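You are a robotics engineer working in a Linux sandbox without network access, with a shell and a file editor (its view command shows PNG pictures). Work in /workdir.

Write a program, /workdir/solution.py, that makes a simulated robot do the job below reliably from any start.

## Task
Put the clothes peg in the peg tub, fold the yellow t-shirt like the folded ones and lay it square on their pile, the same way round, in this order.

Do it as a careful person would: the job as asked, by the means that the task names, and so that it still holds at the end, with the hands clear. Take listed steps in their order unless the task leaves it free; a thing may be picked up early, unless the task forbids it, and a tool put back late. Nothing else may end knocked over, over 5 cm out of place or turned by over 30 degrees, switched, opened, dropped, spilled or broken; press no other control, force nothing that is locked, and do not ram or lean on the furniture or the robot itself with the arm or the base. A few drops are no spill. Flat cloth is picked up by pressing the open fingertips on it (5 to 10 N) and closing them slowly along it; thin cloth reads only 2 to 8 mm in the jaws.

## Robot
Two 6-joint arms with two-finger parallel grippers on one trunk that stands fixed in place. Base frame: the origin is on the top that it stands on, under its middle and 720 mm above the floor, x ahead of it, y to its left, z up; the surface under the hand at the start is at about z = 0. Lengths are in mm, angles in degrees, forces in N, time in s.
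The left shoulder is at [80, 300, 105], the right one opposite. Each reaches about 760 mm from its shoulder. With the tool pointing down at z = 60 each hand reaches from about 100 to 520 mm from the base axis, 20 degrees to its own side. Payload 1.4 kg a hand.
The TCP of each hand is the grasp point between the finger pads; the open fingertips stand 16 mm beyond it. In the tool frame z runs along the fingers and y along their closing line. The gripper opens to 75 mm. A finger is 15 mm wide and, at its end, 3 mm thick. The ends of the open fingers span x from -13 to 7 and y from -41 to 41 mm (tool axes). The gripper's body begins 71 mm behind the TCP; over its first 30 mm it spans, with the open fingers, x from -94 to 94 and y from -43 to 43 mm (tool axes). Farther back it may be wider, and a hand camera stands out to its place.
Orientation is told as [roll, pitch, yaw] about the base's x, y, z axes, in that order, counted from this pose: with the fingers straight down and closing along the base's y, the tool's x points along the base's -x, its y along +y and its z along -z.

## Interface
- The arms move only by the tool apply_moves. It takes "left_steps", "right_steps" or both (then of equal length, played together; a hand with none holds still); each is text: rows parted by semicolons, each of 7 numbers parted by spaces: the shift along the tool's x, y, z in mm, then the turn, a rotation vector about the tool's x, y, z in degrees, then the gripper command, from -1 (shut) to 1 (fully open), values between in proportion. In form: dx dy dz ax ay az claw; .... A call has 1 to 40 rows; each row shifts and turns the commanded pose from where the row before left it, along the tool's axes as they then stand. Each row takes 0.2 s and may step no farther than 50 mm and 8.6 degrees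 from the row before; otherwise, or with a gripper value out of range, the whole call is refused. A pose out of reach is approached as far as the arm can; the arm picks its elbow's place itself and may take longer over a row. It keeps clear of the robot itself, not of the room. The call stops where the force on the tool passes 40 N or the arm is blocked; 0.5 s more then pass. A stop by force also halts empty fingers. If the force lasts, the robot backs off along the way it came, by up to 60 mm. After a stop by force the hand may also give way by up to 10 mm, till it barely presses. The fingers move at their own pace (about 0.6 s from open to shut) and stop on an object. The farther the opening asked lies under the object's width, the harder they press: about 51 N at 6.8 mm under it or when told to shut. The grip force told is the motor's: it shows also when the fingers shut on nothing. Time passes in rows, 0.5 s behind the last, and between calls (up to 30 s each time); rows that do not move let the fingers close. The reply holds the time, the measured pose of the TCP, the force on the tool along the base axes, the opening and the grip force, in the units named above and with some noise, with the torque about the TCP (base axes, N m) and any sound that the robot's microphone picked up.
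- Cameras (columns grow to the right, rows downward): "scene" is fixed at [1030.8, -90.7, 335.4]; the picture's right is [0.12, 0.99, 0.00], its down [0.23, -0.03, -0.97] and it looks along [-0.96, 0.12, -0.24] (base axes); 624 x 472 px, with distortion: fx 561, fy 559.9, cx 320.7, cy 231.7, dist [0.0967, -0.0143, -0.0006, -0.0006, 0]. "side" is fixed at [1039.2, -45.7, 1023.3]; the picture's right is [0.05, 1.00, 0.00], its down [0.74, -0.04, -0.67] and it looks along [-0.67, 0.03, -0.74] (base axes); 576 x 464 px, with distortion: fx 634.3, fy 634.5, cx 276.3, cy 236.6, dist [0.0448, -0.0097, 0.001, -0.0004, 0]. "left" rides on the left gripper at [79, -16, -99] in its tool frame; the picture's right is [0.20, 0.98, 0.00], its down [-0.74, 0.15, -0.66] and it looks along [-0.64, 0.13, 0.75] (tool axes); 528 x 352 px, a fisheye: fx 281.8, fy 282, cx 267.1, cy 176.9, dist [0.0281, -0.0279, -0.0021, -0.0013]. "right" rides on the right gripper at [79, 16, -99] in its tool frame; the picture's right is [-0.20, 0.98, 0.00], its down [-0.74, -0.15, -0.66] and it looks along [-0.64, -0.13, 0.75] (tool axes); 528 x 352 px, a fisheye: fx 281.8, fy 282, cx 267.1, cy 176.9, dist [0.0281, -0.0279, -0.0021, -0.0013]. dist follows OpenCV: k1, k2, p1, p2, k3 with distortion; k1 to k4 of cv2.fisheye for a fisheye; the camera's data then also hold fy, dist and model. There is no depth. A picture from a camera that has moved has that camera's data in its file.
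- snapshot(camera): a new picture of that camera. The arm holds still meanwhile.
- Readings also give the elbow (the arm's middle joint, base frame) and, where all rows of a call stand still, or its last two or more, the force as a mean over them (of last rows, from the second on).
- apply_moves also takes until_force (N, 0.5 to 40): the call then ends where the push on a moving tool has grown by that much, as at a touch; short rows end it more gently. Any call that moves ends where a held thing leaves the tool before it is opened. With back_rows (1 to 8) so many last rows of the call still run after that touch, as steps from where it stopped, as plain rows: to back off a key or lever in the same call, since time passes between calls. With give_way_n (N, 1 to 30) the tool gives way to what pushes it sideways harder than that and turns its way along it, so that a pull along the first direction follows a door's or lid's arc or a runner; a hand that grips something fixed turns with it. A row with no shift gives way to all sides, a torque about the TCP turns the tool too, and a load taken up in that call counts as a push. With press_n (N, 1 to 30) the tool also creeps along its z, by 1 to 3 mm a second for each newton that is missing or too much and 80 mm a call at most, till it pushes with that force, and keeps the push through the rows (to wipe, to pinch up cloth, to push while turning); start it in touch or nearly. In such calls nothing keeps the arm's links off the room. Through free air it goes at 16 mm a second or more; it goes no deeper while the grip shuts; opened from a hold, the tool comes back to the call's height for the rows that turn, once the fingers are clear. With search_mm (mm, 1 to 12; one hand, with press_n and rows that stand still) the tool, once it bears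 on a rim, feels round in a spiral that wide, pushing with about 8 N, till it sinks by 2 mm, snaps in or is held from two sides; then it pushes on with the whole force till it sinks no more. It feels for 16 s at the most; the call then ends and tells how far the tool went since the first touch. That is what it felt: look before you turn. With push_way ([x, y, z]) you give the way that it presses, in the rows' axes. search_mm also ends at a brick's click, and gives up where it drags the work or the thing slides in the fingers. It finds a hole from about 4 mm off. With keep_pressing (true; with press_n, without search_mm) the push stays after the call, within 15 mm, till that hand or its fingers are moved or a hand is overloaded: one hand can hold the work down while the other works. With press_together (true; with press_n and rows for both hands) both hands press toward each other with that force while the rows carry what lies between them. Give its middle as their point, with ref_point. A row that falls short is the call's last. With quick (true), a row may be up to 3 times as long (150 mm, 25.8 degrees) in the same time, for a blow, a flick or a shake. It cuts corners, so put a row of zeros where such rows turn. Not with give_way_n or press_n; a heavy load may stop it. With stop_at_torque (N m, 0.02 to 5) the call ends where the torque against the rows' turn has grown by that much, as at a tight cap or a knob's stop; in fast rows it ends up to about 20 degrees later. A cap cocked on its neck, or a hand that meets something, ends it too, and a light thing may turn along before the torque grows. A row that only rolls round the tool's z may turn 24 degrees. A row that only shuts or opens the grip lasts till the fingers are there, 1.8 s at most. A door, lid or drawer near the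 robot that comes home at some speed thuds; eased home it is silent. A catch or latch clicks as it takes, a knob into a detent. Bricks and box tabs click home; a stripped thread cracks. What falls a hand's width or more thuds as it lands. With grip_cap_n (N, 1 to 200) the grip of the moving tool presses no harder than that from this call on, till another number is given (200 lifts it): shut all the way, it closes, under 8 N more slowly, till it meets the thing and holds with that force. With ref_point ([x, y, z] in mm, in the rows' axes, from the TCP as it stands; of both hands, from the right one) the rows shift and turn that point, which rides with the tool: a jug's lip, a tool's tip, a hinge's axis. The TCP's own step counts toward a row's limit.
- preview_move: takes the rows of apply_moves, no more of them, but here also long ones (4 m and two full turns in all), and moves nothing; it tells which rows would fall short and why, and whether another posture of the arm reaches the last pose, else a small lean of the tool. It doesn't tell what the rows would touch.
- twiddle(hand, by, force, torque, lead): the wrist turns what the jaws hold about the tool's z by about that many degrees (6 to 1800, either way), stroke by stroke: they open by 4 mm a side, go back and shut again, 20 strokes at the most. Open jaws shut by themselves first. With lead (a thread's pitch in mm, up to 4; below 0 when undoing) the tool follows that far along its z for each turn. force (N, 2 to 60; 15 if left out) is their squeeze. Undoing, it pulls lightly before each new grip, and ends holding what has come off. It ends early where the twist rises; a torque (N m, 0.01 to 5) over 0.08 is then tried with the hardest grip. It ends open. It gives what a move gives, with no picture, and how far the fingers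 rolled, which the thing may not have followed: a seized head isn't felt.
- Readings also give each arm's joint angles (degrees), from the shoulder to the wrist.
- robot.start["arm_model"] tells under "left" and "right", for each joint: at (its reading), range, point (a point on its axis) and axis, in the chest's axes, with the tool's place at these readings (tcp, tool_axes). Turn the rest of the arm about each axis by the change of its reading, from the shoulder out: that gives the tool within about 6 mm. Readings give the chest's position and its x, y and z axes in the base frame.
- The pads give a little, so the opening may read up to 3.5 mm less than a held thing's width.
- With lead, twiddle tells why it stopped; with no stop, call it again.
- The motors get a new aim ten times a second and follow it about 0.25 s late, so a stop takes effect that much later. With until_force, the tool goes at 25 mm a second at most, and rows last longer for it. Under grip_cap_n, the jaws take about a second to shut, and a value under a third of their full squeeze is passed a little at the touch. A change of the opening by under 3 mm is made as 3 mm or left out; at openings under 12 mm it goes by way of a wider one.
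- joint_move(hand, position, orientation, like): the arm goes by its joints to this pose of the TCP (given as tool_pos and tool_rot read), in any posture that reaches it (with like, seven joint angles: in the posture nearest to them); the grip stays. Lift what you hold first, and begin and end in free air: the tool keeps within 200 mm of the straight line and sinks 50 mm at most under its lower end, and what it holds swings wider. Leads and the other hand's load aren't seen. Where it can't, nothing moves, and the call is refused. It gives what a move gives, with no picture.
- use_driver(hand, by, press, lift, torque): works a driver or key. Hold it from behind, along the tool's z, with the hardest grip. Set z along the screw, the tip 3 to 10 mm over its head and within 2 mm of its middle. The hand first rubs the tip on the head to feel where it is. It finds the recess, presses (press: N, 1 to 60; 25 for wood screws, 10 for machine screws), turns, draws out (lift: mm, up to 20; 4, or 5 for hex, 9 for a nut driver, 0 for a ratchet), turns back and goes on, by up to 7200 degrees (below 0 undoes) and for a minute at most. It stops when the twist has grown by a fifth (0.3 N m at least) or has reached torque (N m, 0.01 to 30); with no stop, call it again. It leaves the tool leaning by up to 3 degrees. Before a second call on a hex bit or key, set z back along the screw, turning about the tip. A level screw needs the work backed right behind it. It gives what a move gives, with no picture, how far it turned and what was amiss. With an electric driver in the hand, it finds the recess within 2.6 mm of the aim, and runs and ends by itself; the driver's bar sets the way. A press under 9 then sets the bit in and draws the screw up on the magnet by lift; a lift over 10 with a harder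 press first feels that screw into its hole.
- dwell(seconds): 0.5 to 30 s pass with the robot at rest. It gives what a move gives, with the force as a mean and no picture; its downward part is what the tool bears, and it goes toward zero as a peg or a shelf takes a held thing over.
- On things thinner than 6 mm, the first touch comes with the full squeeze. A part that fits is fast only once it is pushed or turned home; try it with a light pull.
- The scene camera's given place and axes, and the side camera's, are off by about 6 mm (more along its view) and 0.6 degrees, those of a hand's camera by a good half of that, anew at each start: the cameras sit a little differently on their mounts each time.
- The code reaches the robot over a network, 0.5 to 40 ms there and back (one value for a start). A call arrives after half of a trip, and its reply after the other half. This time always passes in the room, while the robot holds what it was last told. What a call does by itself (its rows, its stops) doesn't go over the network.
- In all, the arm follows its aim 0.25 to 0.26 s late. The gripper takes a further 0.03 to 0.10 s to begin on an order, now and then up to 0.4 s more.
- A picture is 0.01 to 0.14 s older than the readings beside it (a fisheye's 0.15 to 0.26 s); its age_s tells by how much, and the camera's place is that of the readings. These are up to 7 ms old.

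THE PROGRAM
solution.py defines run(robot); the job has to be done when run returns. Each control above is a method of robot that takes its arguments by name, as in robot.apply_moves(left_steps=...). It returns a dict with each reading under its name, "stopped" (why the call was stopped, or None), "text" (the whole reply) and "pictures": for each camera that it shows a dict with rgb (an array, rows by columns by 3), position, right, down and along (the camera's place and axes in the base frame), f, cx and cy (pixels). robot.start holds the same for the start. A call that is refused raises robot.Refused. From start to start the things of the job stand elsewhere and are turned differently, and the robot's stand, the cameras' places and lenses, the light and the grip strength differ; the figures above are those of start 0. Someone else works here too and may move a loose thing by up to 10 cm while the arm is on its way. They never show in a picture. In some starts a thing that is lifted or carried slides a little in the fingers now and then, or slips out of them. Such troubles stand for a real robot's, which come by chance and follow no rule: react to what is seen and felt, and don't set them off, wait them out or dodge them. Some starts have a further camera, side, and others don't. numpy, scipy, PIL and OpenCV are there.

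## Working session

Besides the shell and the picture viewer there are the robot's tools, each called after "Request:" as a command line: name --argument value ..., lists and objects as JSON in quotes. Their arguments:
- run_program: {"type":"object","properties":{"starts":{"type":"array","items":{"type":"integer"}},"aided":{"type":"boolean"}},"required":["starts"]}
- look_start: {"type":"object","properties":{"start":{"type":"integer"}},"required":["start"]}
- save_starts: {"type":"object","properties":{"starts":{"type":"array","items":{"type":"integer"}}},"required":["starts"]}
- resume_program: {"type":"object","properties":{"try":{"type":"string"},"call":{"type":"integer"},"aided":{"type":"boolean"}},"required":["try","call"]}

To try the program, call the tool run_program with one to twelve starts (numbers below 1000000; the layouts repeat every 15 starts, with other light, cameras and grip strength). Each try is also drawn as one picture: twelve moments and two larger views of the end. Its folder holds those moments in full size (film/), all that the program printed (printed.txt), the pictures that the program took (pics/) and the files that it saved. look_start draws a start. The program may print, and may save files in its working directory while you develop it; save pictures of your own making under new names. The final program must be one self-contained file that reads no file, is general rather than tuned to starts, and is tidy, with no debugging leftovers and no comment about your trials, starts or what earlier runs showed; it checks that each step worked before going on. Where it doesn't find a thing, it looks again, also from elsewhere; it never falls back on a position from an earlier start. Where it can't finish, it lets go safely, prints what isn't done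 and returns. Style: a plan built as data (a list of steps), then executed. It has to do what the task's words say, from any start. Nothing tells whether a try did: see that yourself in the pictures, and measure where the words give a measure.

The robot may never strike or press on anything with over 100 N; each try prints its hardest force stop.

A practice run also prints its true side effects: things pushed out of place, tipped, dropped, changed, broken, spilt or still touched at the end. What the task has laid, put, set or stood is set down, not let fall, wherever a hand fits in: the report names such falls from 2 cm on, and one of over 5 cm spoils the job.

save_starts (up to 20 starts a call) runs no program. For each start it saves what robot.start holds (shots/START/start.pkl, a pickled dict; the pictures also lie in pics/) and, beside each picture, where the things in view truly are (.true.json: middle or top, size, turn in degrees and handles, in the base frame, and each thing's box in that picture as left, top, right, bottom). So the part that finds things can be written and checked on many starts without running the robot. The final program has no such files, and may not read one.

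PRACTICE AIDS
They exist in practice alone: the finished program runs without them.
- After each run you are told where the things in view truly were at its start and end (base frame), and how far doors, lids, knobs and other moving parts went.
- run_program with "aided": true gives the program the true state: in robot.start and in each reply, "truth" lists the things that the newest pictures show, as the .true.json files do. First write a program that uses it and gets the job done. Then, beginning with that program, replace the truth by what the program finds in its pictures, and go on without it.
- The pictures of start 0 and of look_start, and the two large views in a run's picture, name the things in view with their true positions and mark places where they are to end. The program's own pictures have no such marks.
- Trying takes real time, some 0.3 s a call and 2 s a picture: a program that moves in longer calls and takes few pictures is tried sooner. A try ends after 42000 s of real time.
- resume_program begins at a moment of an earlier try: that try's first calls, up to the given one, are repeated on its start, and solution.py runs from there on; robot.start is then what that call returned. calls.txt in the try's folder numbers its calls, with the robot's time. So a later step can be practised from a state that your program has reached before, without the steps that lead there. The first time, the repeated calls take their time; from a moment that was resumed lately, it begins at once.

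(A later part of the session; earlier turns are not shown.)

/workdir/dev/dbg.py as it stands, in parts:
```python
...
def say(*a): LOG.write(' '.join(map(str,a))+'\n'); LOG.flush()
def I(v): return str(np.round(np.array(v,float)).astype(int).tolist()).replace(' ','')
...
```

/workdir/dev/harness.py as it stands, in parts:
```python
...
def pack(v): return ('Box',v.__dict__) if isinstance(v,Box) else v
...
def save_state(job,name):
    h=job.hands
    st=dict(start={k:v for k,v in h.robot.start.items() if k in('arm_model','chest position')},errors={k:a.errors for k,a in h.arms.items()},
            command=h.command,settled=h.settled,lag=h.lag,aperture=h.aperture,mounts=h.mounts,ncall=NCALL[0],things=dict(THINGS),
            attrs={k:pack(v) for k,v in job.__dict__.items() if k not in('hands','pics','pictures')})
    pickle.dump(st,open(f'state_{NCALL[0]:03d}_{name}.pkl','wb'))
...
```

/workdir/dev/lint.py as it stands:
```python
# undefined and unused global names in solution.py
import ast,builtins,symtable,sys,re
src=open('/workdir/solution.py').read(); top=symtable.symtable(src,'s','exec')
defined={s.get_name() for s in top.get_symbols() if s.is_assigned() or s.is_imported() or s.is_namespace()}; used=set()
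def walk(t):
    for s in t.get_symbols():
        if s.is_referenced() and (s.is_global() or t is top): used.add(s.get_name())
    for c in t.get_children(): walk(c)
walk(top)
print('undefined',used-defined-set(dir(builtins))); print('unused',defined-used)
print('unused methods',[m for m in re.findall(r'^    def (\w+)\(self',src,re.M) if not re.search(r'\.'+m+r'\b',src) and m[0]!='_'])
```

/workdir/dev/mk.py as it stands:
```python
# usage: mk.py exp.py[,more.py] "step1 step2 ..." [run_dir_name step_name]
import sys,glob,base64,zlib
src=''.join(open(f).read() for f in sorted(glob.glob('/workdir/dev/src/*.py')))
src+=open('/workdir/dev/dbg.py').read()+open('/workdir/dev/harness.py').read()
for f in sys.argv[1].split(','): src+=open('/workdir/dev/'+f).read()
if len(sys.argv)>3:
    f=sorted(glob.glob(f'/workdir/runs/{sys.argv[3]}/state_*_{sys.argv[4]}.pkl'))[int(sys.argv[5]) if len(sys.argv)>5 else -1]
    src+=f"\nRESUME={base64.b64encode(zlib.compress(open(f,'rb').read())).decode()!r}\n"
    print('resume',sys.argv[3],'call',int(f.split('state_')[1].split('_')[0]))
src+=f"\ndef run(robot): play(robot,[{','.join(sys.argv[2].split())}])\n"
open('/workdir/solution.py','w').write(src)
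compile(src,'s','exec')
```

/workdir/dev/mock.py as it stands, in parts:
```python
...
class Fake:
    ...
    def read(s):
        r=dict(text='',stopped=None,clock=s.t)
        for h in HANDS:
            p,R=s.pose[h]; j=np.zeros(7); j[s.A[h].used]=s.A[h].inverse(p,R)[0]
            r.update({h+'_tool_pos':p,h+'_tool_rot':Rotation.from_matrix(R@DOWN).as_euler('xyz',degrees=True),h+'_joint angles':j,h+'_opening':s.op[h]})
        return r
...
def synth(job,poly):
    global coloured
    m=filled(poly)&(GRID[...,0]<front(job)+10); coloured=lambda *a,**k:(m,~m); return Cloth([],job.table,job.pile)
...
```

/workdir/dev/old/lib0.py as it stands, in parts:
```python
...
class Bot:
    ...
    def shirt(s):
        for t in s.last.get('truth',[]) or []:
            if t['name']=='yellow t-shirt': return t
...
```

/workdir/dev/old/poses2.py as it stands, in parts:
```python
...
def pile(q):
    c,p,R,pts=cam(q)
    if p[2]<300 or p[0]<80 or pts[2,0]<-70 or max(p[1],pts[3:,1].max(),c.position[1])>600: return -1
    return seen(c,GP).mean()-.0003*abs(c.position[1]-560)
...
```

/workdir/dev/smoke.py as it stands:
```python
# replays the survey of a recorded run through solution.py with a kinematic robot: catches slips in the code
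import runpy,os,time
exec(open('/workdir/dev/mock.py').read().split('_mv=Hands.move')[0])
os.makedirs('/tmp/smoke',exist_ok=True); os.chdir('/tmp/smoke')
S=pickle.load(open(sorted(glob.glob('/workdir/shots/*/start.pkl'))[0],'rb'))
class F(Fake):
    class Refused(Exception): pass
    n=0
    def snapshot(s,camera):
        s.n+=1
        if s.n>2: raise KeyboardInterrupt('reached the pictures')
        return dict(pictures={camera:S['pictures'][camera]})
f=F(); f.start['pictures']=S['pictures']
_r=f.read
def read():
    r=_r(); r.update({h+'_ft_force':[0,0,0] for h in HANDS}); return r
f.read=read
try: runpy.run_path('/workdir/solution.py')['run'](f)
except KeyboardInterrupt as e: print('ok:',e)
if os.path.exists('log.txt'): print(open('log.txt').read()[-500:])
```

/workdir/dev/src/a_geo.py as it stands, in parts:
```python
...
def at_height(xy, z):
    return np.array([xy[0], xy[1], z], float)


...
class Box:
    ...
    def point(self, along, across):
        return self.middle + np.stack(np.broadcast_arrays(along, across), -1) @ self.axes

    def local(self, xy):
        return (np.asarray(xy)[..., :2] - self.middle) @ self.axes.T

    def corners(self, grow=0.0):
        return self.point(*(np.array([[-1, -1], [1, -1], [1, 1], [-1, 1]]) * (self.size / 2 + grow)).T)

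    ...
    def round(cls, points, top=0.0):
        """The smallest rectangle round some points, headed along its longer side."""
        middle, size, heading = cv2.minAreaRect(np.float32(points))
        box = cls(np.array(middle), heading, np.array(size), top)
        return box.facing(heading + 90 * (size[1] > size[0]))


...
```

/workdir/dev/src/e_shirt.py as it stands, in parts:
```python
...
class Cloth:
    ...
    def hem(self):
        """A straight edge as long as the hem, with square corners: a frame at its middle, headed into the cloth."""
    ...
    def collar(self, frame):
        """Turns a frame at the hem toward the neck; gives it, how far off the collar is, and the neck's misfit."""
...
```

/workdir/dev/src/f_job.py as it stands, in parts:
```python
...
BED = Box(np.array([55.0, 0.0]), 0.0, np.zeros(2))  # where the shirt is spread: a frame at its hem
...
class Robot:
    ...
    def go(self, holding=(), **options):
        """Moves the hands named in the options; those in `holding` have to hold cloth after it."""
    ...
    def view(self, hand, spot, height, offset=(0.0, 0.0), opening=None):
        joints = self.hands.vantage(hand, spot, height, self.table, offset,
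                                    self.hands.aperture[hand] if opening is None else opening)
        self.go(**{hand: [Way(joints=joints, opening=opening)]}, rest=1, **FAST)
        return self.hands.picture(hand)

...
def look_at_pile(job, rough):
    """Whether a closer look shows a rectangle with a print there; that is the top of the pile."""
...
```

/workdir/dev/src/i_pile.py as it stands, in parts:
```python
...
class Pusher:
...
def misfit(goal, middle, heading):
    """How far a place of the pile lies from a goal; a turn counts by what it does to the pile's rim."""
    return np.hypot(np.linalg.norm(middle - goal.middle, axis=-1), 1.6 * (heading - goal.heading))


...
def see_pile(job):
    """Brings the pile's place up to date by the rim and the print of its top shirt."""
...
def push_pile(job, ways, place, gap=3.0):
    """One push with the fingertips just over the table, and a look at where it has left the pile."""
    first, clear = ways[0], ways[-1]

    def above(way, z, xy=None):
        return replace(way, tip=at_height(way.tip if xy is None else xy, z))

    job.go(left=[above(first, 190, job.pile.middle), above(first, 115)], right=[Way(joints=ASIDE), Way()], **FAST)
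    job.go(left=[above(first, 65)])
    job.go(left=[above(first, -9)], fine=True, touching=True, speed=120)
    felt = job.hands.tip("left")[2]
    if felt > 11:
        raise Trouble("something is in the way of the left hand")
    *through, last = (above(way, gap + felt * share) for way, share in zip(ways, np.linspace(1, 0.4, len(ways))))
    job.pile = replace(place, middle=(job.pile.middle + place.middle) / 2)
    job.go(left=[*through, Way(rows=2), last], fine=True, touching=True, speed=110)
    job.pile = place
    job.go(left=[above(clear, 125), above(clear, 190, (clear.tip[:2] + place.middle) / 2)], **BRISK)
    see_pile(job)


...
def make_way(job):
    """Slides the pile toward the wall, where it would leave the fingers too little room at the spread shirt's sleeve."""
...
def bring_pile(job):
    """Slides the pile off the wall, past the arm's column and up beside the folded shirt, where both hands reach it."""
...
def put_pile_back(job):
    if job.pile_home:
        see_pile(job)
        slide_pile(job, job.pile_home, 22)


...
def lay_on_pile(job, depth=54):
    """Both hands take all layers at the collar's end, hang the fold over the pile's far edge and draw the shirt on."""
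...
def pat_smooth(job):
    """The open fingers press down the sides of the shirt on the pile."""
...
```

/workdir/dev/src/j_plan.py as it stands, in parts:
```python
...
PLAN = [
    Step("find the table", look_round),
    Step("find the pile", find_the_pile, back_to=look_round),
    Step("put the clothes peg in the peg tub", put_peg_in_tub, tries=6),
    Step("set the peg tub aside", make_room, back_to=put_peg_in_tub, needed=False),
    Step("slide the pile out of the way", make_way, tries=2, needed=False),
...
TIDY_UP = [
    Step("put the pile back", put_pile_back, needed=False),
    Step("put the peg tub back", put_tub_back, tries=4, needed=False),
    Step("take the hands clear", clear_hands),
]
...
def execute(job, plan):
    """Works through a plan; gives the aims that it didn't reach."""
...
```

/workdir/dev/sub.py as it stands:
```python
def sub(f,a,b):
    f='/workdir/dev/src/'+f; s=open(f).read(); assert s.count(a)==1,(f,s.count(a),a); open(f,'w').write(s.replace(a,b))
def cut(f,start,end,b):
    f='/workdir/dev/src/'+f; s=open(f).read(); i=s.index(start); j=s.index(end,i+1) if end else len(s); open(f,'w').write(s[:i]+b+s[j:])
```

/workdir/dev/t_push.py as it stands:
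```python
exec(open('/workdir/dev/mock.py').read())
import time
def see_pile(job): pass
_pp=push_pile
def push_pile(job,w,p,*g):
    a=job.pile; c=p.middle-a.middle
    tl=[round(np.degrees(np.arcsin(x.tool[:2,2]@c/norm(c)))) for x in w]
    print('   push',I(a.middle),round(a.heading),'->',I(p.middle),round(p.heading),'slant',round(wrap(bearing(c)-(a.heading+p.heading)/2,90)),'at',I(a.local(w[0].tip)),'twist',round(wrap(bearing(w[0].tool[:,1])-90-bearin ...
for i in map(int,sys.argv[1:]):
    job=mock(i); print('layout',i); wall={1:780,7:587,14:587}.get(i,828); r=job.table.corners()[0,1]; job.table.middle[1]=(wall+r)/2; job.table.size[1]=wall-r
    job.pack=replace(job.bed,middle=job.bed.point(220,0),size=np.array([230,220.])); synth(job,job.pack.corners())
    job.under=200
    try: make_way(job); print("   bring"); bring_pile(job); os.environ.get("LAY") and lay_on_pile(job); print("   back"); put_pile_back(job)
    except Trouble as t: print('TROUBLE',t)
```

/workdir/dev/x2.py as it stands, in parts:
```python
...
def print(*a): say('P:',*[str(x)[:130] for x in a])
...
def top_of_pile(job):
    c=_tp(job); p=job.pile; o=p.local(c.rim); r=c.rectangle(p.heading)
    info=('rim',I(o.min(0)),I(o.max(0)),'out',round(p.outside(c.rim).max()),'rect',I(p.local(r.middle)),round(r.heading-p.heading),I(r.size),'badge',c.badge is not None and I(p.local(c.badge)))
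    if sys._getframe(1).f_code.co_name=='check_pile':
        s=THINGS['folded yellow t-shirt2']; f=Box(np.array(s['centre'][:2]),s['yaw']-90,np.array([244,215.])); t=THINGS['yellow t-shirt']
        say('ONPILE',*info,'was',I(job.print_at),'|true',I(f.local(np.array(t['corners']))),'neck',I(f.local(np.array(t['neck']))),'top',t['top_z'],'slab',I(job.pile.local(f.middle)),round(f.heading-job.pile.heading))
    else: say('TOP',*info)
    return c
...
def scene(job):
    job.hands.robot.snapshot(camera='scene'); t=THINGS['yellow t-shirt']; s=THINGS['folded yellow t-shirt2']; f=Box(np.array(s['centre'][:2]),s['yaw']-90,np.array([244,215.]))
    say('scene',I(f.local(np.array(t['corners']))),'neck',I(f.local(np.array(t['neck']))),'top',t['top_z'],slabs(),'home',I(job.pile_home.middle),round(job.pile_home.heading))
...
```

```bash
cd /workdir; cut -c1-230 runs/068_start174/log.txt | tail -n +9 | grep -v "in pile\|top_of_pile\|view\|pat_sm\|push_pile |\|^TOP"; SIDE=5 python3 dev/lastv.py 068
```

```text
[178 42s 246+2.5] nip |l [220,51,0]e[0,3,1] h-6 t16 lv-16 F[1,2,11] op7.3 |r [209,-76,1]e[1,-1,2] h-6 t17 lv17 F[-1,-3,13] op7.3
[179 78s 249+2.9] lay_on_pile |l [340,35,265]e[-2,-3,-1] h-10 t30 lv-10 F[3,-4,6] op7.0 |r [330,-86,265]e[-1,1,0] h-3 t30 lv11 F[-5,-4,-8] op7.0
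[180 115s 253+3.2] lay_on_pile |l [424,295,265]e[-2,-2,-1] h-15 t31 lv-6 F[0,0,-1] op7.0 |r [401,172,263]e[-1,-1,-3] h-1 t54 lv36 F[7,10,8] op7.0
[181 152s 255+2.7] lay_on_pile |l [258,333,103]e[3,0,-1] h-14 t20 lv-18 F[4,0,2] op7.0 |r [233,208,100]e[2,1,-4] h-9 t20 lv19 F[-3,-8,-4] op7.0
[182 167s 256+1.1] release |l [242,336,73]e[0,-1,2] h-13 t20 lv-20 F[-2,-2,0] op7.0 |r [221,208,74]e[4,0,3] h-11 t20 lv20 F[-3,-7,-3] op7.0
[183 185s 259+2.3] release |l [250,390,154]e[-2,2,-3] h-17 t22 lv-11 F[0,-2,-2] op47.8 |r [200,157,160]e[-7,0,3] h-8 t21 lv16 F[4,8,5] op48.6
== checked
ONPILE rim [-124,-113] [121,120] out 14 rect [3,3] 2 [228,223] badge [15,5] was [20,3] |true [[-101,-103],[107,-108],[107,112],[-100,105]] neck [-111,8] top 95.0 slab [-2,2] 2
== scene
scene [[-101,-103],[107,-108],[107,112],[-100,105]] neck [-111,8] top 95.0 [291,279]-12 [286,279]-9 [287,261]-10 home [308,636] -18
== put_pile_back
SEEN [289,258] -10 true [291,279]-12 [286,279]-9 [287,261]-10
PUSH [289,258] -10 -> [313,617] 2
SEEN [316,597] -1 true [313,615]-3 [308,612]-1 [311,602]-1
PUSH [316,597] -1 -> [316,642] -17
[207 298s 293+1.5] push_pile stopped in row 4 (left hand): the force on the tool passed its limit at 40 N (the readings are from after the stop); the commanded pose is now the measured one |l [282,460,0]e[0,0,9] h89 t38 lv-0 F[-2,
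P: The pile is pushed anew: a move was cut short (stopped in row 4 (left hand): the force on the tool passed its limit at 40 N (the r
[208 299s 294+1.5] recover |l [282,461,148]e[-1,1,-2] h89 t38 lv-0 F[0,-1,-4] op74.9
[209 300s 295+1.0] recover |r [267,-476,379]e[-1,0,2] h-45 t57 lv4 F[0,1,-2] op59.5
SEEN [315,597] -1 true [313,615]-3 [308,612]-1 [311,602]-1
PUSH [315,597] -1 -> [316,642] -17
[215 306s 303+1.5] push_pile stopped in row 4 (left hand): the force on the tool passed its limit at 40 N (the readings are from after the stop); the commanded pose is now the measured one |l [281,461,0]e[0,0,9] h89 t38 lv-0 F[0,0
P: The pile is pushed anew: a move was cut short (stopped in row 4 (left hand): the force on the tool passed its limit at 40 N (the r
[216 307s 305+1.6] recover |l [279,462,149]e[-2,1,-1] h89 t38 lv0 F[-2,-1,-4] op74.9
[217 307s 306+0.9] recover |r [267,-476,377]e[0,0,0] h-45 t57 lv4 F[0,-1,-1] op59.5
SEEN [316,598] -1 true [313,615]-3 [308,612]-1 [311,602]-1
PUSH [316,598] -1 -> [316,642] -17
SEEN [326,632] -19 true [317,644]-15 [314,648]-15 [318,638]-19
== scene
scene [[-102,-97],[106,-106],[107,113],[-102,105]] neck [-112,8] top 99.0 [317,644]-15 [314,648]-15 [318,638]-19 home [308,636] -18
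== bring_pile
SEEN [325,633] -19 true [317,644]-15 [314,648]-15 [318,638]-19
PUSH [325,633] -19 -> [339,627] -15
SEEN [341,629] -21 true [333,638]-17 [330,643]-17 [333,635]-20
PUSH [341,629] -21 -> [424,566] -37
SEEN [436,573] -31 true [424,578]-27 [426,581]-28 [429,580]-31
FAILED Traceback (most recent call last):
  File "solution.py", line 1994, in play
    say('==',f.__name__); f(job); save_state(job,f.__name__)
                          ~^^^^^
  File "solution.py", line 1739, in bring_pile
    slide_pile(job, goal, 40)
    ~~~~~~~~~~^^^^^^^^^^^^^^^
  File "solution.py", line 1702, in slide_pile
    ways, place = plan_push(job, goal)
                  ~~~~~~~~~^^^^^^^^^^^
  File "solution.py", line 1654, in plan_push
    raise Trouble("the left hand can't get behind the pile")
<run_path>.Trouble: the left hand can't get behind the pile
```

View /workdir/view/a.png

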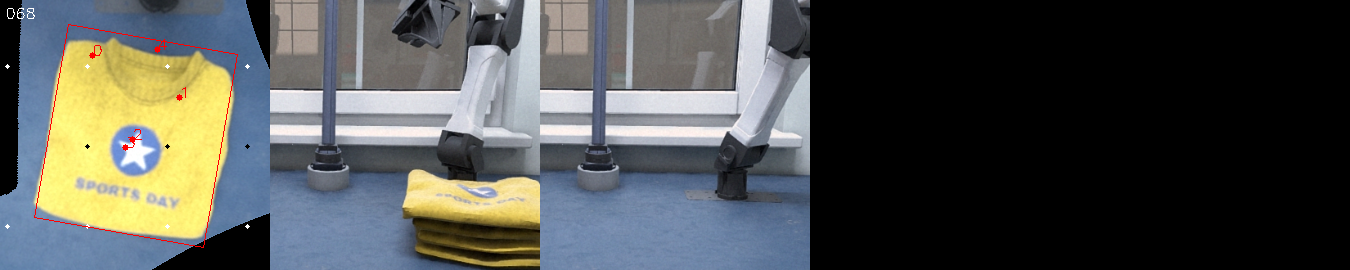

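```bash
cd /workdir; cat > /tmp/e.py <<'EOF'
exec(open('/workdir/dev/sub.py').read())
sub('i_pile.py','''job.go(left=[above(first, -9)], fine=True, touching=True, speed=120)''','''job.go(left=[above(first, 14), replace(above(first, -1), press=9, rows=2)], fine=True, touching=True, speed=130)''')
s=open('/workdir/dev/t_push.py').read()
s=s.replace("job.pack=replace(job.bed,middle=job.bed.point(220,0),size=np.array([230,220.])); synth(job,job.pack.corners())","pack=replace(BED,middle=BED.point(220,0),size=np.array([230,220.])); synth(job,pack.corners())")
s=s.replace("make_way(job); print(\"   bring\"); bring_pile(job); os.environ.get(\"LAY\") and lay_on_pile(job); print(\"   back\"); put_pile_back(job)","make_way(job); job.pack=pack; print('   bring'); bring_pile(job); os.environ.get('LAY') and (lay_on_pile(job),pat_smooth(job)); print('   back'); job.pile=replace(job.pile,top=80); put_pile_back(job); print('   off',round(misfit(job.pile_home,job.pile.middle,job.pile.heading)))")
s=s.replace("def see_pile(job): pass","def see_pile(job): pass\ndef look_at_pile(job,p): pass")
open('/workdir/dev/t_push.py','w').write(s)
EOF
python3 /tmp/e.py; cat dev/mock.py | head -60; (timeout 550 python3 dev/t_push.py 0 1 2 3 4 5 6 7 > /tmp/p1.txt 2>&1 & timeout 550 python3 dev/t_push.py 8 9 10 11 12 13 14 > /tmp/p2.txt 2>&1; wait); cat /tmp/p1.txt /tmp/p2.txt | cut -c1-130
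```

```text
# kinematic mock: checks reach and code paths with synthetic silhouettes
exec(open('/workdir/dev/off.py').read())
LAY=[(222,584,101),(256,515,115),(237,533,70),(198,532,85),(244,624,60),(213,570,120),(315,529,81),(285,341,65),(264,559,65),(301,643,73),(177,630,87),(290,500,95),(208,552,111),(345,590,109),(323,239,94)]
ST=pickle.load(open(sorted(glob.glob('/workdir/runs/041_start81/state_*'))[3],'rb'))
class Fake:
    def __init__(s):
        s.A=arms_of('041_start81'); s.pose={h:s.A[h].forward(LOOK)[:2] for h in HANDS}; s.op={h:75. for h in HANDS}; s.t=0; s.worst=[]
        s.start={**ST['start'],**s.read(),'pictures':{h:dict(rgb=0,position=[0]*3,right=[0]*3,down=[0]*3,along=[0]*3,f=1,cx=1,cy=1) for h in HANDS}}
    def read(s):
        r=dict(text='',stopped=None,clock=s.t)
        for h in HANDS:
            p,R=s.pose[h]; j=np.zeros(7); j[s.A[h].used]=s.A[h].inverse(p,R)[0]
            r.update({h+'_tool_pos':p,h+'_tool_rot':Rotation.from_matrix(R@DOWN).as_euler('xyz',degrees=True),h+'_joint angles':j,h+'_opening':s.op[h]})
        return r
    def apply_moves(s,**k):
        for h in HANDS:
            for row in k.get(h+'_steps','').split(';'):
                if not row.strip(): continue
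                v=np.array(row.split(),float); p,R=s.pose[h]; j0=s.A[h].inverse(p,R)[0]
                s.pose[h]=p+R@v[:3],R@Rotation.from_rotvec(v[3:6],degrees=True).as_matrix(); s.op[h]=max((v[6]+1)*37.5,2.5)
                s.A[h].opening=s.op[h]; j,m=s.A[h].inverse(*s.pose[h]); s.worst.append((float(m),np.abs(j-j0).max()))
        s.t+=0.5+0.2*max(len(k.get(h+'_steps','').split(';')) for h in HANDS); return s.read()
_mv=Hands.move
def mv(self,ways,**k):
    f=sys._getframe(1)
    while f.f_code.co_name in('go','go_both'): f=f.f_back
    self.robot.worst=[]
    for h,L in ways.items():
        for i,w in enumerate(L):
            if w.tip is None: continue
            tcp=w.tip-w.tool@TIP; self.arms[h].opening=width(max(self.aperture[h],w.opening or 0)); p,R=self.arms[h].within_reach(tcp,w.tool); d=norm(p-tcp); a=np.degrees(norm(rotation_vector(R@w.tool.T)))
            if d>3 or a>ANG: print(f'   {f.f_code.co_name} {h} way{i} {I(w.tip)} shift {d:.0f} turn {a:.0f}')
    ok=_mv(self,ways,**k); W=np.array(self.robot.worst)
    if W[:,0].min()<0.5 or W[:,1].max()>30: print('  ',f.f_code.co_name,'margin',round(W[:,0].min()),'jump',round(W[:,1].max()))
    return ok
Hands.move=mv; ANG=float(os.environ.get('ANG',12))
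def synth(job,poly):
    global coloured
    m=filled(poly)&(GRID[...,0]<front(job)+10); coloured=lambda *a,**k:(m,~m); return Cloth([],job.table,job.pile)
def mock(i):
    x,y,yaw=LAY[i]; job=Robot(Fake()); job.hands.mounts=ST['mounts']
    for h in HANDS: job.hands.arms[h].errors=ST['errors'][h]
    job.hands.picture=lambda h:None
    f={1:490,7:490,14:490,10:440}.get(i,540); r={1:-415,7:-615,14:-615}.get(i,-365)
    job.pile=Box(np.array([x,y],float),yaw-90,np.array([228.,205]),55); job.table=Box(np.array([(f-100)/2,(800+r)/2]),0,np.array([f+100,800.-r]))
    job.tub=Box(job.table.corners(-62)[1],0,np.array([105.,105]),50)
    job.bed=BED
    return job
def rect(fr,a,b,w): return fr.point(np.array([a,a,b,b]),np.array([-w,w,w,-w]))
layout 0
   bring
   push [222, 584] 11 -> [293, 278] -1 slant 8 at [-9, 166] twist 180 tilt -16 18 17
   push_pile left way1 [289, 343, 190] shift 0 turn 18
   back
   push [293, 278] -1 -> [222, 584] 11 slant 8 at [19, -134] twist 180 tilt 17 18 18
   push_pile left way0 [293, 278, 190] shift 0 turn 16
   off 0
layout 1
   bring
   push [256, 515] 25 -> [312, 272] -15 slant 8 at [6, 152] twist -180 tilt -4 18 16
   push_pile left way1 [332, 334, 190] shift 0 turn 18
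   back
   push [312, 272] -15 -> [256, 515] 25 slant 8 at [35, -135] twist 180 tilt 16 18 18
   off 0
layout 2
   bring
   push [237, 533] -20 -> [321, 502] -4 slant -8 at [-146, -7] twist -180 tilt 18 18 17
   push [321, 502] -4 -> [306, 278] -12 slant 4 at [-2, 142] twist -180 tilt 6 18 18
   push_pile left way0 [321, 502, 190] shift 0 turn 16
   push_pile left way1 [329, 644, 115] shift 0 turn 14
   push_pile left way1 [318, 343, 190] shift 0 turn 18
   back
   push [306, 278] -12 -> [268, 543] 12 slant 8 at [26, -135] twist 180 tilt 17 18 18
   push_pile left way0 [306, 278, 190] shift 0 turn 12
   push [268, 543] 12 -> [224, 536] -8 slant 8 at [160, -43] twist -180 tilt 4 18 17
   push_pile left way0 [268, 543, 190] shift 0 turn 16
   push_pile left way1 [434, 535, 115] shift 0 turn 14
   push_pile left way0 [360, 474, 125] shift 0 turn 16
   push_pile left way1 [292, 505, 190] shift 0 turn 24
   push [224, 536] -8 -> [239, 534] -12 slant 4 at [-146, 27] twist 180 tilt 18 18 18
   off 13
layout 3
   bring
   push [198, 532] -5 -> [315, 505] -5 slant -8 at [-146, 16] twist -180 tilt 14 18 18
   push [315, 505] -5 -> [303, 281] -17 slant 8 at [-7, 142] twist 180 tilt 6 18 17
   push_pile left way0 [315, 505, 190] shift 0 turn 16
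   push_pile left way1 [320, 647, 115] shift 0 turn 14
   push_pile left way1 [319, 345, 190] shift 0 turn 20
   back
   push [303, 281] -17 -> [253, 540] 23 slant 8 at [34, -134] twist 180 tilt 16 18 18
   push [253, 540] 23 -> [195, 525] -1 slant 4 at [160, -45] twist -180 tilt 4 18 17
   push_pile left way0 [253, 540, 190] shift 0 turn 16
   push_pile left way1 [418, 562, 115] shift 0 turn 14
   push_pile left way0 [337, 478, 125] shift 0 turn 16
   push_pile left way1 [266, 501, 190] shift 0 turn 24
   off 10
layout 4
   bring
   push [244, 624] -30 -> [194, 537] -30 slant 0 at [0, 143] twist 90 tilt -2 14 14
   push_pile left way1 [316, 748, 115] shift 0 turn 12
   push_pile margin 3 jump 31
   push_pile left way0 [256, 645, 125] shift 0 turn 16
   push_pile left way1 [225, 591, 190] shift 0 turn 24
   push [194, 537] -30 -> [310, 509] -6 slant 4 at [-146, -34] twist 180 tilt 17 18 18
   push_pile left way0 [194, 537, 190] shift 0 turn 12
   push [310, 509] -6 -> [301, 269] -14 slant 8 at [-10, 142] twist 180 tilt 6 18 18
   push_pile left way0 [310, 509, 190] shift 0 turn 16
   push_pile left way1 [315, 651, 115] shift 0 turn 14
   push_pile left way1 [312, 334, 190] shift 0 turn 20
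   back
   push [301, 269] -14 -> [276, 626] 6 slant 8 at [22, -134] twist 180 tilt 17 18 18
   push_pile left way0 [301, 269, 190] shift 0 turn 12
   push [276, 626] 6 -> [232, 623] -14 slant 8 at [175, -43] twist -180 tilt -6 16 17
   push_pile left way0 [360, 547, 125] shift 0 turn 16
   push_pile left way1 [296, 585, 190] shift 0 turn 22
   off 28
layout 5
   bring
   push [213, 570] 30 -> [308, 276] -10 slant 8 at [2, 152] twist -180 tilt -4 18 16
   push_pile left way1 [321, 341, 190] shift 0 turn 18
   back
   push [308, 276] -10 -> [213, 570] 30 slant 8 at [31, -134] twist 180 tilt 16 18 18
   push_pile left way0 [308, 276, 190] shift 0 turn 12
   off 0
layout 6
   bring
   push [315, 529] -9 -> [302, 274] -13 slant 8 at [-12, 148] twist 180 tilt 0 18 18
   push_pile left way0 [315, 529, 190] shift 0 turn 12
   push_pile left way1 [310, 340, 190] shift 0 turn 20
   back
   push [302, 274] -13 -> [315, 529] -9 slant 8 at [16, -134] twist 180 tilt 18 18 18
   push_pile left way0 [302, 274, 190] shift 0 turn 12
   off 0
layout 7
   push [285, 341] -25 -> [308, 396] -5 slant -8 at [30, -135] twist 180 tilt 18 18 17
   bring
   push [308, 396] -5 -> [300, 296] -5 slant 0 at [0, 157] twist 90 tilt -14 18 18
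   push_pile left way1 [305, 358, 190] shift 0 turn 18
   back
   push [300, 296] -5 -> [304, 341] -21 slant 8 at [-33, -134] twist -180 tilt 18 18 17
   push_pile left way0 [300, 296, 190] shift 0 turn 12
   push_pile left way1 [265, 285, 190] shift 0 turn 14
   off 20
layout 8
   bring
   push [264, 559] -25 -> [318, 534] -9 slant -8 at [-146, -19] twist 180 tilt 18 18 17
   push [318, 534] -9 -> [305, 279] -13 slant 8 at [-12, 148] twist 180 tilt 0 18 18
   push_pile left way0 [318, 534, 190] shift 0 turn 14
   push_pile left way1 [329, 682, 115] shift 0 turn 14
   push_pile left way1 [314, 345, 190] shift 0 turn 20
   back
   push [305, 279] -13 -> [290, 563] 3 slant 8 at [22, -135] twist 180 tilt 17 18 18
   push [290, 563] 3 -> [245, 562] -17 slant 8 at [163, -43] twist -180 tilt 2 18 17
   push_pile left way0 [290, 563, 190] shift 0 turn 14
   push_pile left way1 [455, 529, 115] shift 0 turn 14
   push_pile left way0 [369, 479, 125] shift 0 turn 14
   push_pile left way1 [307, 521, 190] shift 0 turn 22
   push [245, 562] -17 -> [260, 559] -21 slant 8 at [-146, 19] twist 180 tilt 18 18 18
   off 8
layout 9
   bring
   push [301, 643] -17 -> [272, 547] -17 slant 0 at [0, 162] twist 90 tilt -18 6 6
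   push_pile left way0 [310, 674, 125] shift 0 turn 14
   push_pile left way1 [291, 611, 190] shift 0 turn 20
   push [272, 547] -17 -> [314, 531] -9 slant -8 at [-146, -7] twist -180 tilt 18 18 18
   push [314, 531] -9 -> [300, 277] -13 slant 8 at [-12, 148] twist 180 tilt 0 18 18
   push_pile left way1 [325, 680, 115] shift 0 turn 14
   push_pile left way1 [309, 342, 190] shift 0 turn 20
   back
   push [300, 277] -13 -> [306, 620] 3 slant 4 at [13, -134] twist 180 tilt 18 18 18
   push_pile left way0 [300, 277, 190] shift 0 turn 12
   push [306, 620] 3 -> [304, 650] -9 slant 8 at [-38, -134] twist 0 tilt 38 37 37
   off 15
layout 10
   bring
   push [177, 630] -3 -> [172, 530] -3 slant 0 at [0, 159] twist 90 tilt -16 16 18
   push_pile margin 3 jump 31
   push_pile left way0 [178, 654, 125] shift 0 turn 18
   push_pile left way1 [175, 592, 190] shift 0 turn 28
   push [172, 530] -3 -> [319, 502] -3 slant -8 at [-158, 16] twist -180 tilt 2 18 18
   push [319, 502] -3 -> [299, 278] -15 slant 4 at [0, 142] twist -180 tilt 6 18 18
   push_pile left way0 [319, 502, 190] shift 0 turn 16
   push_pile left way1 [326, 644, 115] shift 0 turn 14
   push_pile left way1 [316, 341, 190] shift 0 turn 20
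   back
   push [299, 278] -15 -> [217, 636] 25 slant 8 at [28, -135] twist 180 tilt 16 18 18
   push [217, 636] 25 -> [176, 618] 5 slant 8 at [178, -43] twist -180 tilt -8 14 15
   push_pile left way1 [396, 672, 115] shift 0 turn 12
   push_pile left way0 [322, 588, 125] shift 0 turn 18
   push_pile left way1 [249, 603, 190] shift 0 turn 24
   off 17
layout 11
   bring
   push [290, 500] 5 -> [302, 276] -15 slant 8 at [-3, 135] twist -180 tilt 14 18 17
   push_pile left way0 [290, 500, 190] shift 0 turn 20
   push_pile left way1 [276, 634, 115] shift 0 turn 16
   push_pile left way1 [317, 340, 190] shift 0 turn 20
   back
   push [302, 276] -15 -> [290, 500] 5 slant 8 at [26, -135] twist 180 tilt 17 18 18
   off 0
layout 12
   bring
   push [208, 552] 21 -> [295, 267] -3 slant 8 at [-4, 148] twist -180 tilt 0 18 17
   push_pile left way1 [297, 333, 190] shift 0 turn 18
   back
   push [295, 267] -3 -> [208, 552] 21 slant 8 at [25, -134] twist 180 tilt 17 18 18
   push_pile left way0 [295, 267, 190] shift 0 turn 16
   off 0
layout 13
   bring
   push [345, 590] 19 -> [383, 284] -21 slant 8 at [2, 177] twist -180 tilt -23 18 16
   push_pile left way0 [432, 406, 125] shift 0 turn 16
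   push_pile left way1 [407, 345, 190] shift 0 turn 22
   push [383, 284] -21 -> [309, 295] -13 slant 8 at [166, 30] twist 180 tilt -6 10 10
   push_pile left way0 [458, 292, 125] shift 0 turn 16
   push_pile left way1 [384, 294, 190] shift 0 turn 22
   back
   push [309, 295] -13 -> [345, 590] 15 slant -8 at [-2, -134] twist 180 tilt 18 18 17
   off 6
layout 14
   push [323, 239] 4 -> [318, 389] 0 slant 0 at [-4, -134] twist -180 tilt 18 18 18
   push_pile left way0 [323, 239, 190] shift 0 turn 18
   bring
   push [318, 389] 0 -> [318, 289] 0 slant 0 at [0, 154] twist 90 tilt -12 18 18
   push_pile left way1 [318, 351, 190] shift 0 turn 16
   back
   push [318, 289] 0 -> [319, 244] 4 slant 0 at [-12, 140] twist 180 tilt 10 18 18
   push_pile left way1 [309, 309, 190] shift 0 turn 12
   off 6
```

```bash
cd /workdir; python3 dev/mk.py x2.py "fix lay_on_pile checked take_off_pile scene make_way scene" 063_start174 bring_pile
```

```text
resume 063_start174 call 170
```

Request:
resume_program --try "063_start174" --call 170 --aided true

```text
start 174: the program ran to its end; ended at 296 s after 40 calls; force stops 0; side effects: st pile was pushed out of place; picture: runs/069_start174/film.png
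truly, at the start (base frame, mm): clothes peg middle [426.0, -77.0, 9.0], turned 175.0 degrees; tub top [290.0, -122.0, 4.0], turned 69.0 degrees; yellow t-shirt middle [203.0, 168.0, 26.0], its own corners (two of the hem, then the upper outer ends) [[249.0, 207.0, 6.0], [238.0, 154.0, 2.0], [184.0, 197.0, 1.0], [248.0, 29.0, 7.0]], the middle of its top edge [176.0, 120.0, 2.0], 20% lying open; peg tub middle [290.0, -122.0, 25.0], turned 69.0 degrees; price sign middle [363.0, -535.0, 48.0], turned 90.0 degrees; coin plate middle [415.0, -535.0, 38.0], turned 90.0 degrees; parts block middle [383.0, -535.0, 24.0], turned 90.0 degrees; chute plate middle [475.0, -535.0, 35.0], turned 90.0 degrees; centre rod middle [310.0, -535.0, 70.0], turned 90.0 degrees; dosing wheel middle [213.0, -535.0, 21.0], turned 90.0 degrees; folded yellow t-shirt middle [295.0, 644.0, 31.0], turned 75.0 degrees; folded yellow t-shirt middle [301.0, 643.0, 52.0], turned 73.0 degrees; folded yellow t-shirt middle [302.0, 647.0, 10.0], turned 72.0 degrees; coin box middle [392.0, -661.0, 51.0], turned 105.0 degrees; domed lid middle [248.0, -665.0, 24.0], turned 90.0 degrees
truly, at the end (base frame, mm): clothes peg middle [481.0, -299.0, 13.0], turned -90.0 degrees; tub top [481.0, -297.0, 4.0], turned 90.0 degrees; yellow t-shirt middle [281.0, -128.0, 31.0], its own corners (two of the hem, then the upper outer ends) [[237.0, -116.0, 8.0], [298.0, -73.0, 17.0], [253.0, -155.0, 55.0], [262.0, -156.0, 47.0]], the middle of its top edge [171.0, -94.0, 14.0], 16% lying open; folded yellow t-shirt middle [303.0, 468.0, 52.0], turned 89.0 degrees; folded yellow t-shirt middle [301.0, 479.0, 31.0], turned 90.0 degrees; folded yellow t-shirt middle [305.0, 482.0, 10.0], turned 87.0 degrees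; centre rod middle [310.0, -535.0, 70.0], turned 90.0 degrees; price sign middle [363.0, -535.0, 48.0], turned 90.0 degrees; dosing wheel middle [213.0, -535.0, 21.0], turned 90.0 degrees; coin plate middle [415.0, -535.0, 38.0], turned 90.0 degrees; parts block middle [383.0, -535.0, 24.0], turned 90.0 degrees; chute plate middle [475.0, -535.0, 35.0], turned 90.0 degrees; coin box middle [392.0, -661.0, 51.0], turned 105.0 degrees; domed lid middle [248.0, -665.0, 24.0], turned 90.0 degrees
```

```bash
cd /workdir; cut -c1-200 runs/069_start174/log.txt | tail -n +15 | grep -v "in pile\|top_of_pile\|view\|pat_sm\|^TOP"; SIDE=4 python3 dev/lastv.py 069
```

```text
== checked
ONPILE rim [-123,-111] [122,119] out 13 rect [2,3] 2 [227,222] badge [15,7] was [20,3] |true [[-98,-104],[109,-106],[104,115],[-98,105]] neck [-111,8] top 108.0 slab [-3,1] 3
== take_off_pile
[187 194s 265+2.9] overlook |l [338,186,330] h95 t63 lv-37 F[4,3,5] op74.9 |r [349,-194,325] h-100 t59 lv28 F[3,-2,4] op74.9 T [[188,205,69],[239,315,72],[292,250,79],[300,256,67],[178,285,67]]
[190 197s 267+1.7] take_off_pile |r [269,-475,375] h-45 t56 lv4 F[2,0,2] op74.9
[191 198s 269+1.8] nip |l [309,260,135]e[0,-1,2] h-11 t3 lv-3 F[-1,0,1] op67.9
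[192 199s 269+0.7] nip |l [309,260,97]e[0,-1,2] h-12 t3 lv-3 F[2,0,3] op67.9
[193 206s 270+0.8] nip |l [310,261,73]e[0,0,1] h-12 t3 lv-3 F[6,-2,3] op67.9
[194 242s 272+1.9] nip |l [306,247,63]e[3,17,9] h-12 t2 lv2 F[1,6,12] op8.1
[195 325s 278+5.5] take_off_pile |l [270,-152,44]e[0,-2,4] h-13 t9 lv-7 F[8,-10,4] op7.3
[196 342s 279+1.5] let_go |l [269,-153,130]e[-1,0,-4] h-14 t19 lv-15 F[6,-10,5] op45.2
== scene
scene [[-42,-437],[100,-463],[146,-324],[-56,-319]] neck [-58,-368] top 81.0 [291,279]-12 [286,278]-9 [286,260]-9 home [308,636] -18
== make_way
PUSH [289,258] -9 -> [317,480] 3
[202 354s 285+2.2] push_pile |l [268,125,113]e[0,1,-2] h-99 t17 lv4 F[-1,4,-4] op74.9 |r [269,-476,375] h-45 t56 lv4 F[1,-1,0] op74.9
[203 355s 286+1.0] push_pile |l [267,123,67]e[-1,-1,2] h-99 t18 lv1 F[-1,1,2] op74.9
[204 356s 287+1.5] push_pile |l [265,121,-2]e[-2,-3,-1] h-99 t17 lv-1 F[-1,-1,7] op74.9
[205 368s 292+5.0] push_pile |l [323,347,-2]e[0,-1,-4] h-87 t17 lv-0 F[-4,1,0] op74.9
[206 369s 294+1.6] push_pile |l [322,412,188]e[1,-2,-2] h-87 t20 lv4 F[5,-3,3] op74.9
SEEN [308,466] -1 true [305,482]-3 [301,479]0 [303,468]-1
== scene
scene [[-116,-635],[22,-681],[86,-550],[-113,-516]] neck [-122,-564] top 81.0 [305,482]-3 [301,479]0 [303,468]-1 home [308,636] -18
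```

```bash
cd /workdir; cat > dev/x1.py <<'EOF'
BUDGET=6600
def late():
    if time.time()-T0>BUDGET: raise SystemError('enough')
_nl=next_lay
def next_lay(job,c,laid,k):
    h=c.hem(); say('fit',laid,'face',c.face,'hem',h and (I(h.middle),round(h.heading),round(h.size[1]))); late()
    save_state(job,'lay')
    return _nl(job,c,laid,k)
_fo=follow
def follow(job,c):
    f,l,m=c.collar(job.shirt); ok=_fo(job,c); o=job.shirt.local(c.rim); say(f'neck {f.heading:.1f}deg {l:.0f} sd{m:.1f}',int(ok),'w',I([o[:,1].min(),o[:,1].max()]),'foot',round(o[:,0].min())); return ok
_st=stretch
def stretch(job,*a):
    s=_st(job,*a); say('span',round(s)); return s
_at=attempt
def attempt(job,action):
    say('==',action.__name__); ok=_at(job,action); save_state(job,action.__name__)
    if action.__name__=='check_pile': job.hands.robot.snapshot(camera='scene'); job.view('right',at_height(job.pile.middle,job.pile.top),110,(60,-300),opening=0)
    return ok
def whole(job):
    try: say(execute(job,PLAN))
    except SystemError: say('ENOUGH')
    say(execute(job,TIDY_UP))
    if job.pile_home: top_of_pile(job); scene(job)
EOF
python3 dev/mk.py x2.py,x1.py whole; python3 dev/smoke.py 2>&1 | tail -3; python3 dev/lint.py
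```

```text
undefined set()
unused {'peek', 'cKDTree', 'checked', 'CL', 'run', 'fix', '_snap'}
unused methods ['on_level']
```

```bash
cd /workdir; python3 dev/smoke.py 2>&1 | tail -12 | cut -c1-200; cat dev/smoke.py | head -20
```

```text
(hand))
                   ~~~~~~~~~~~~~~~~^^^^^^^^^^^^^^^^^^^^^^^^^^^^^^^^^^^^^^^^^^^^^^^
  File "/workdir/solution.py", line 514, in clear_of_fingers
    cv2.fillConvexPoly(hidden, cv2.convexHull(np.int32(pixels[pixels[:, 0] > -50])), 1)
    ~~~~~~~~~~~~~~~~~~^^^^^^^^^^^^^^^^^^^^^^^^^^^^^^^^^^^^^^^^^^^^^^^^^^^^^^^^^^^^^^^^^
cv2.error: OpenCV(4.12.0) /io/opencv/modules/imgproc/src/drawing.cpp:2404: error: (-215:Assertion failed) points.checkVector(2, CV_32S) >= 0 in function 'fillConvexPoly'



# replays the survey of a recorded run through solution.py with a kinematic robot: catches slips in the code
import runpy,os,time
exec(open('/workdir/dev/mock.py').read().split('_mv=Hands.move')[0])
os.makedirs('/tmp/smoke',exist_ok=True); os.chdir('/tmp/smoke')
S=pickle.load(open(sorted(glob.glob('/workdir/shots/*/start.pkl'))[0],'rb'))
class F(Fake):
    class Refused(Exception): pass
    n=0
    def snapshot(s,camera):
        s.n+=1
        if s.n>2: raise KeyboardInterrupt('reached the pictures')
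        return dict(pictures={camera:S['pictures'][camera]})
f=F(); f.start['pictures']=S['pictures']
_r=f.read
def read():
    r=_r(); r.update({h+'_ft_force':[0,0,0] for h in HANDS}); return r
f.read=read
try: runpy.run_path('/workdir/solution.py')['run'](f)
except KeyboardInterrupt as e: print('ok:',e)
if os.path.exists('log.txt'): print(open('log.txt').read()[-500:])
```

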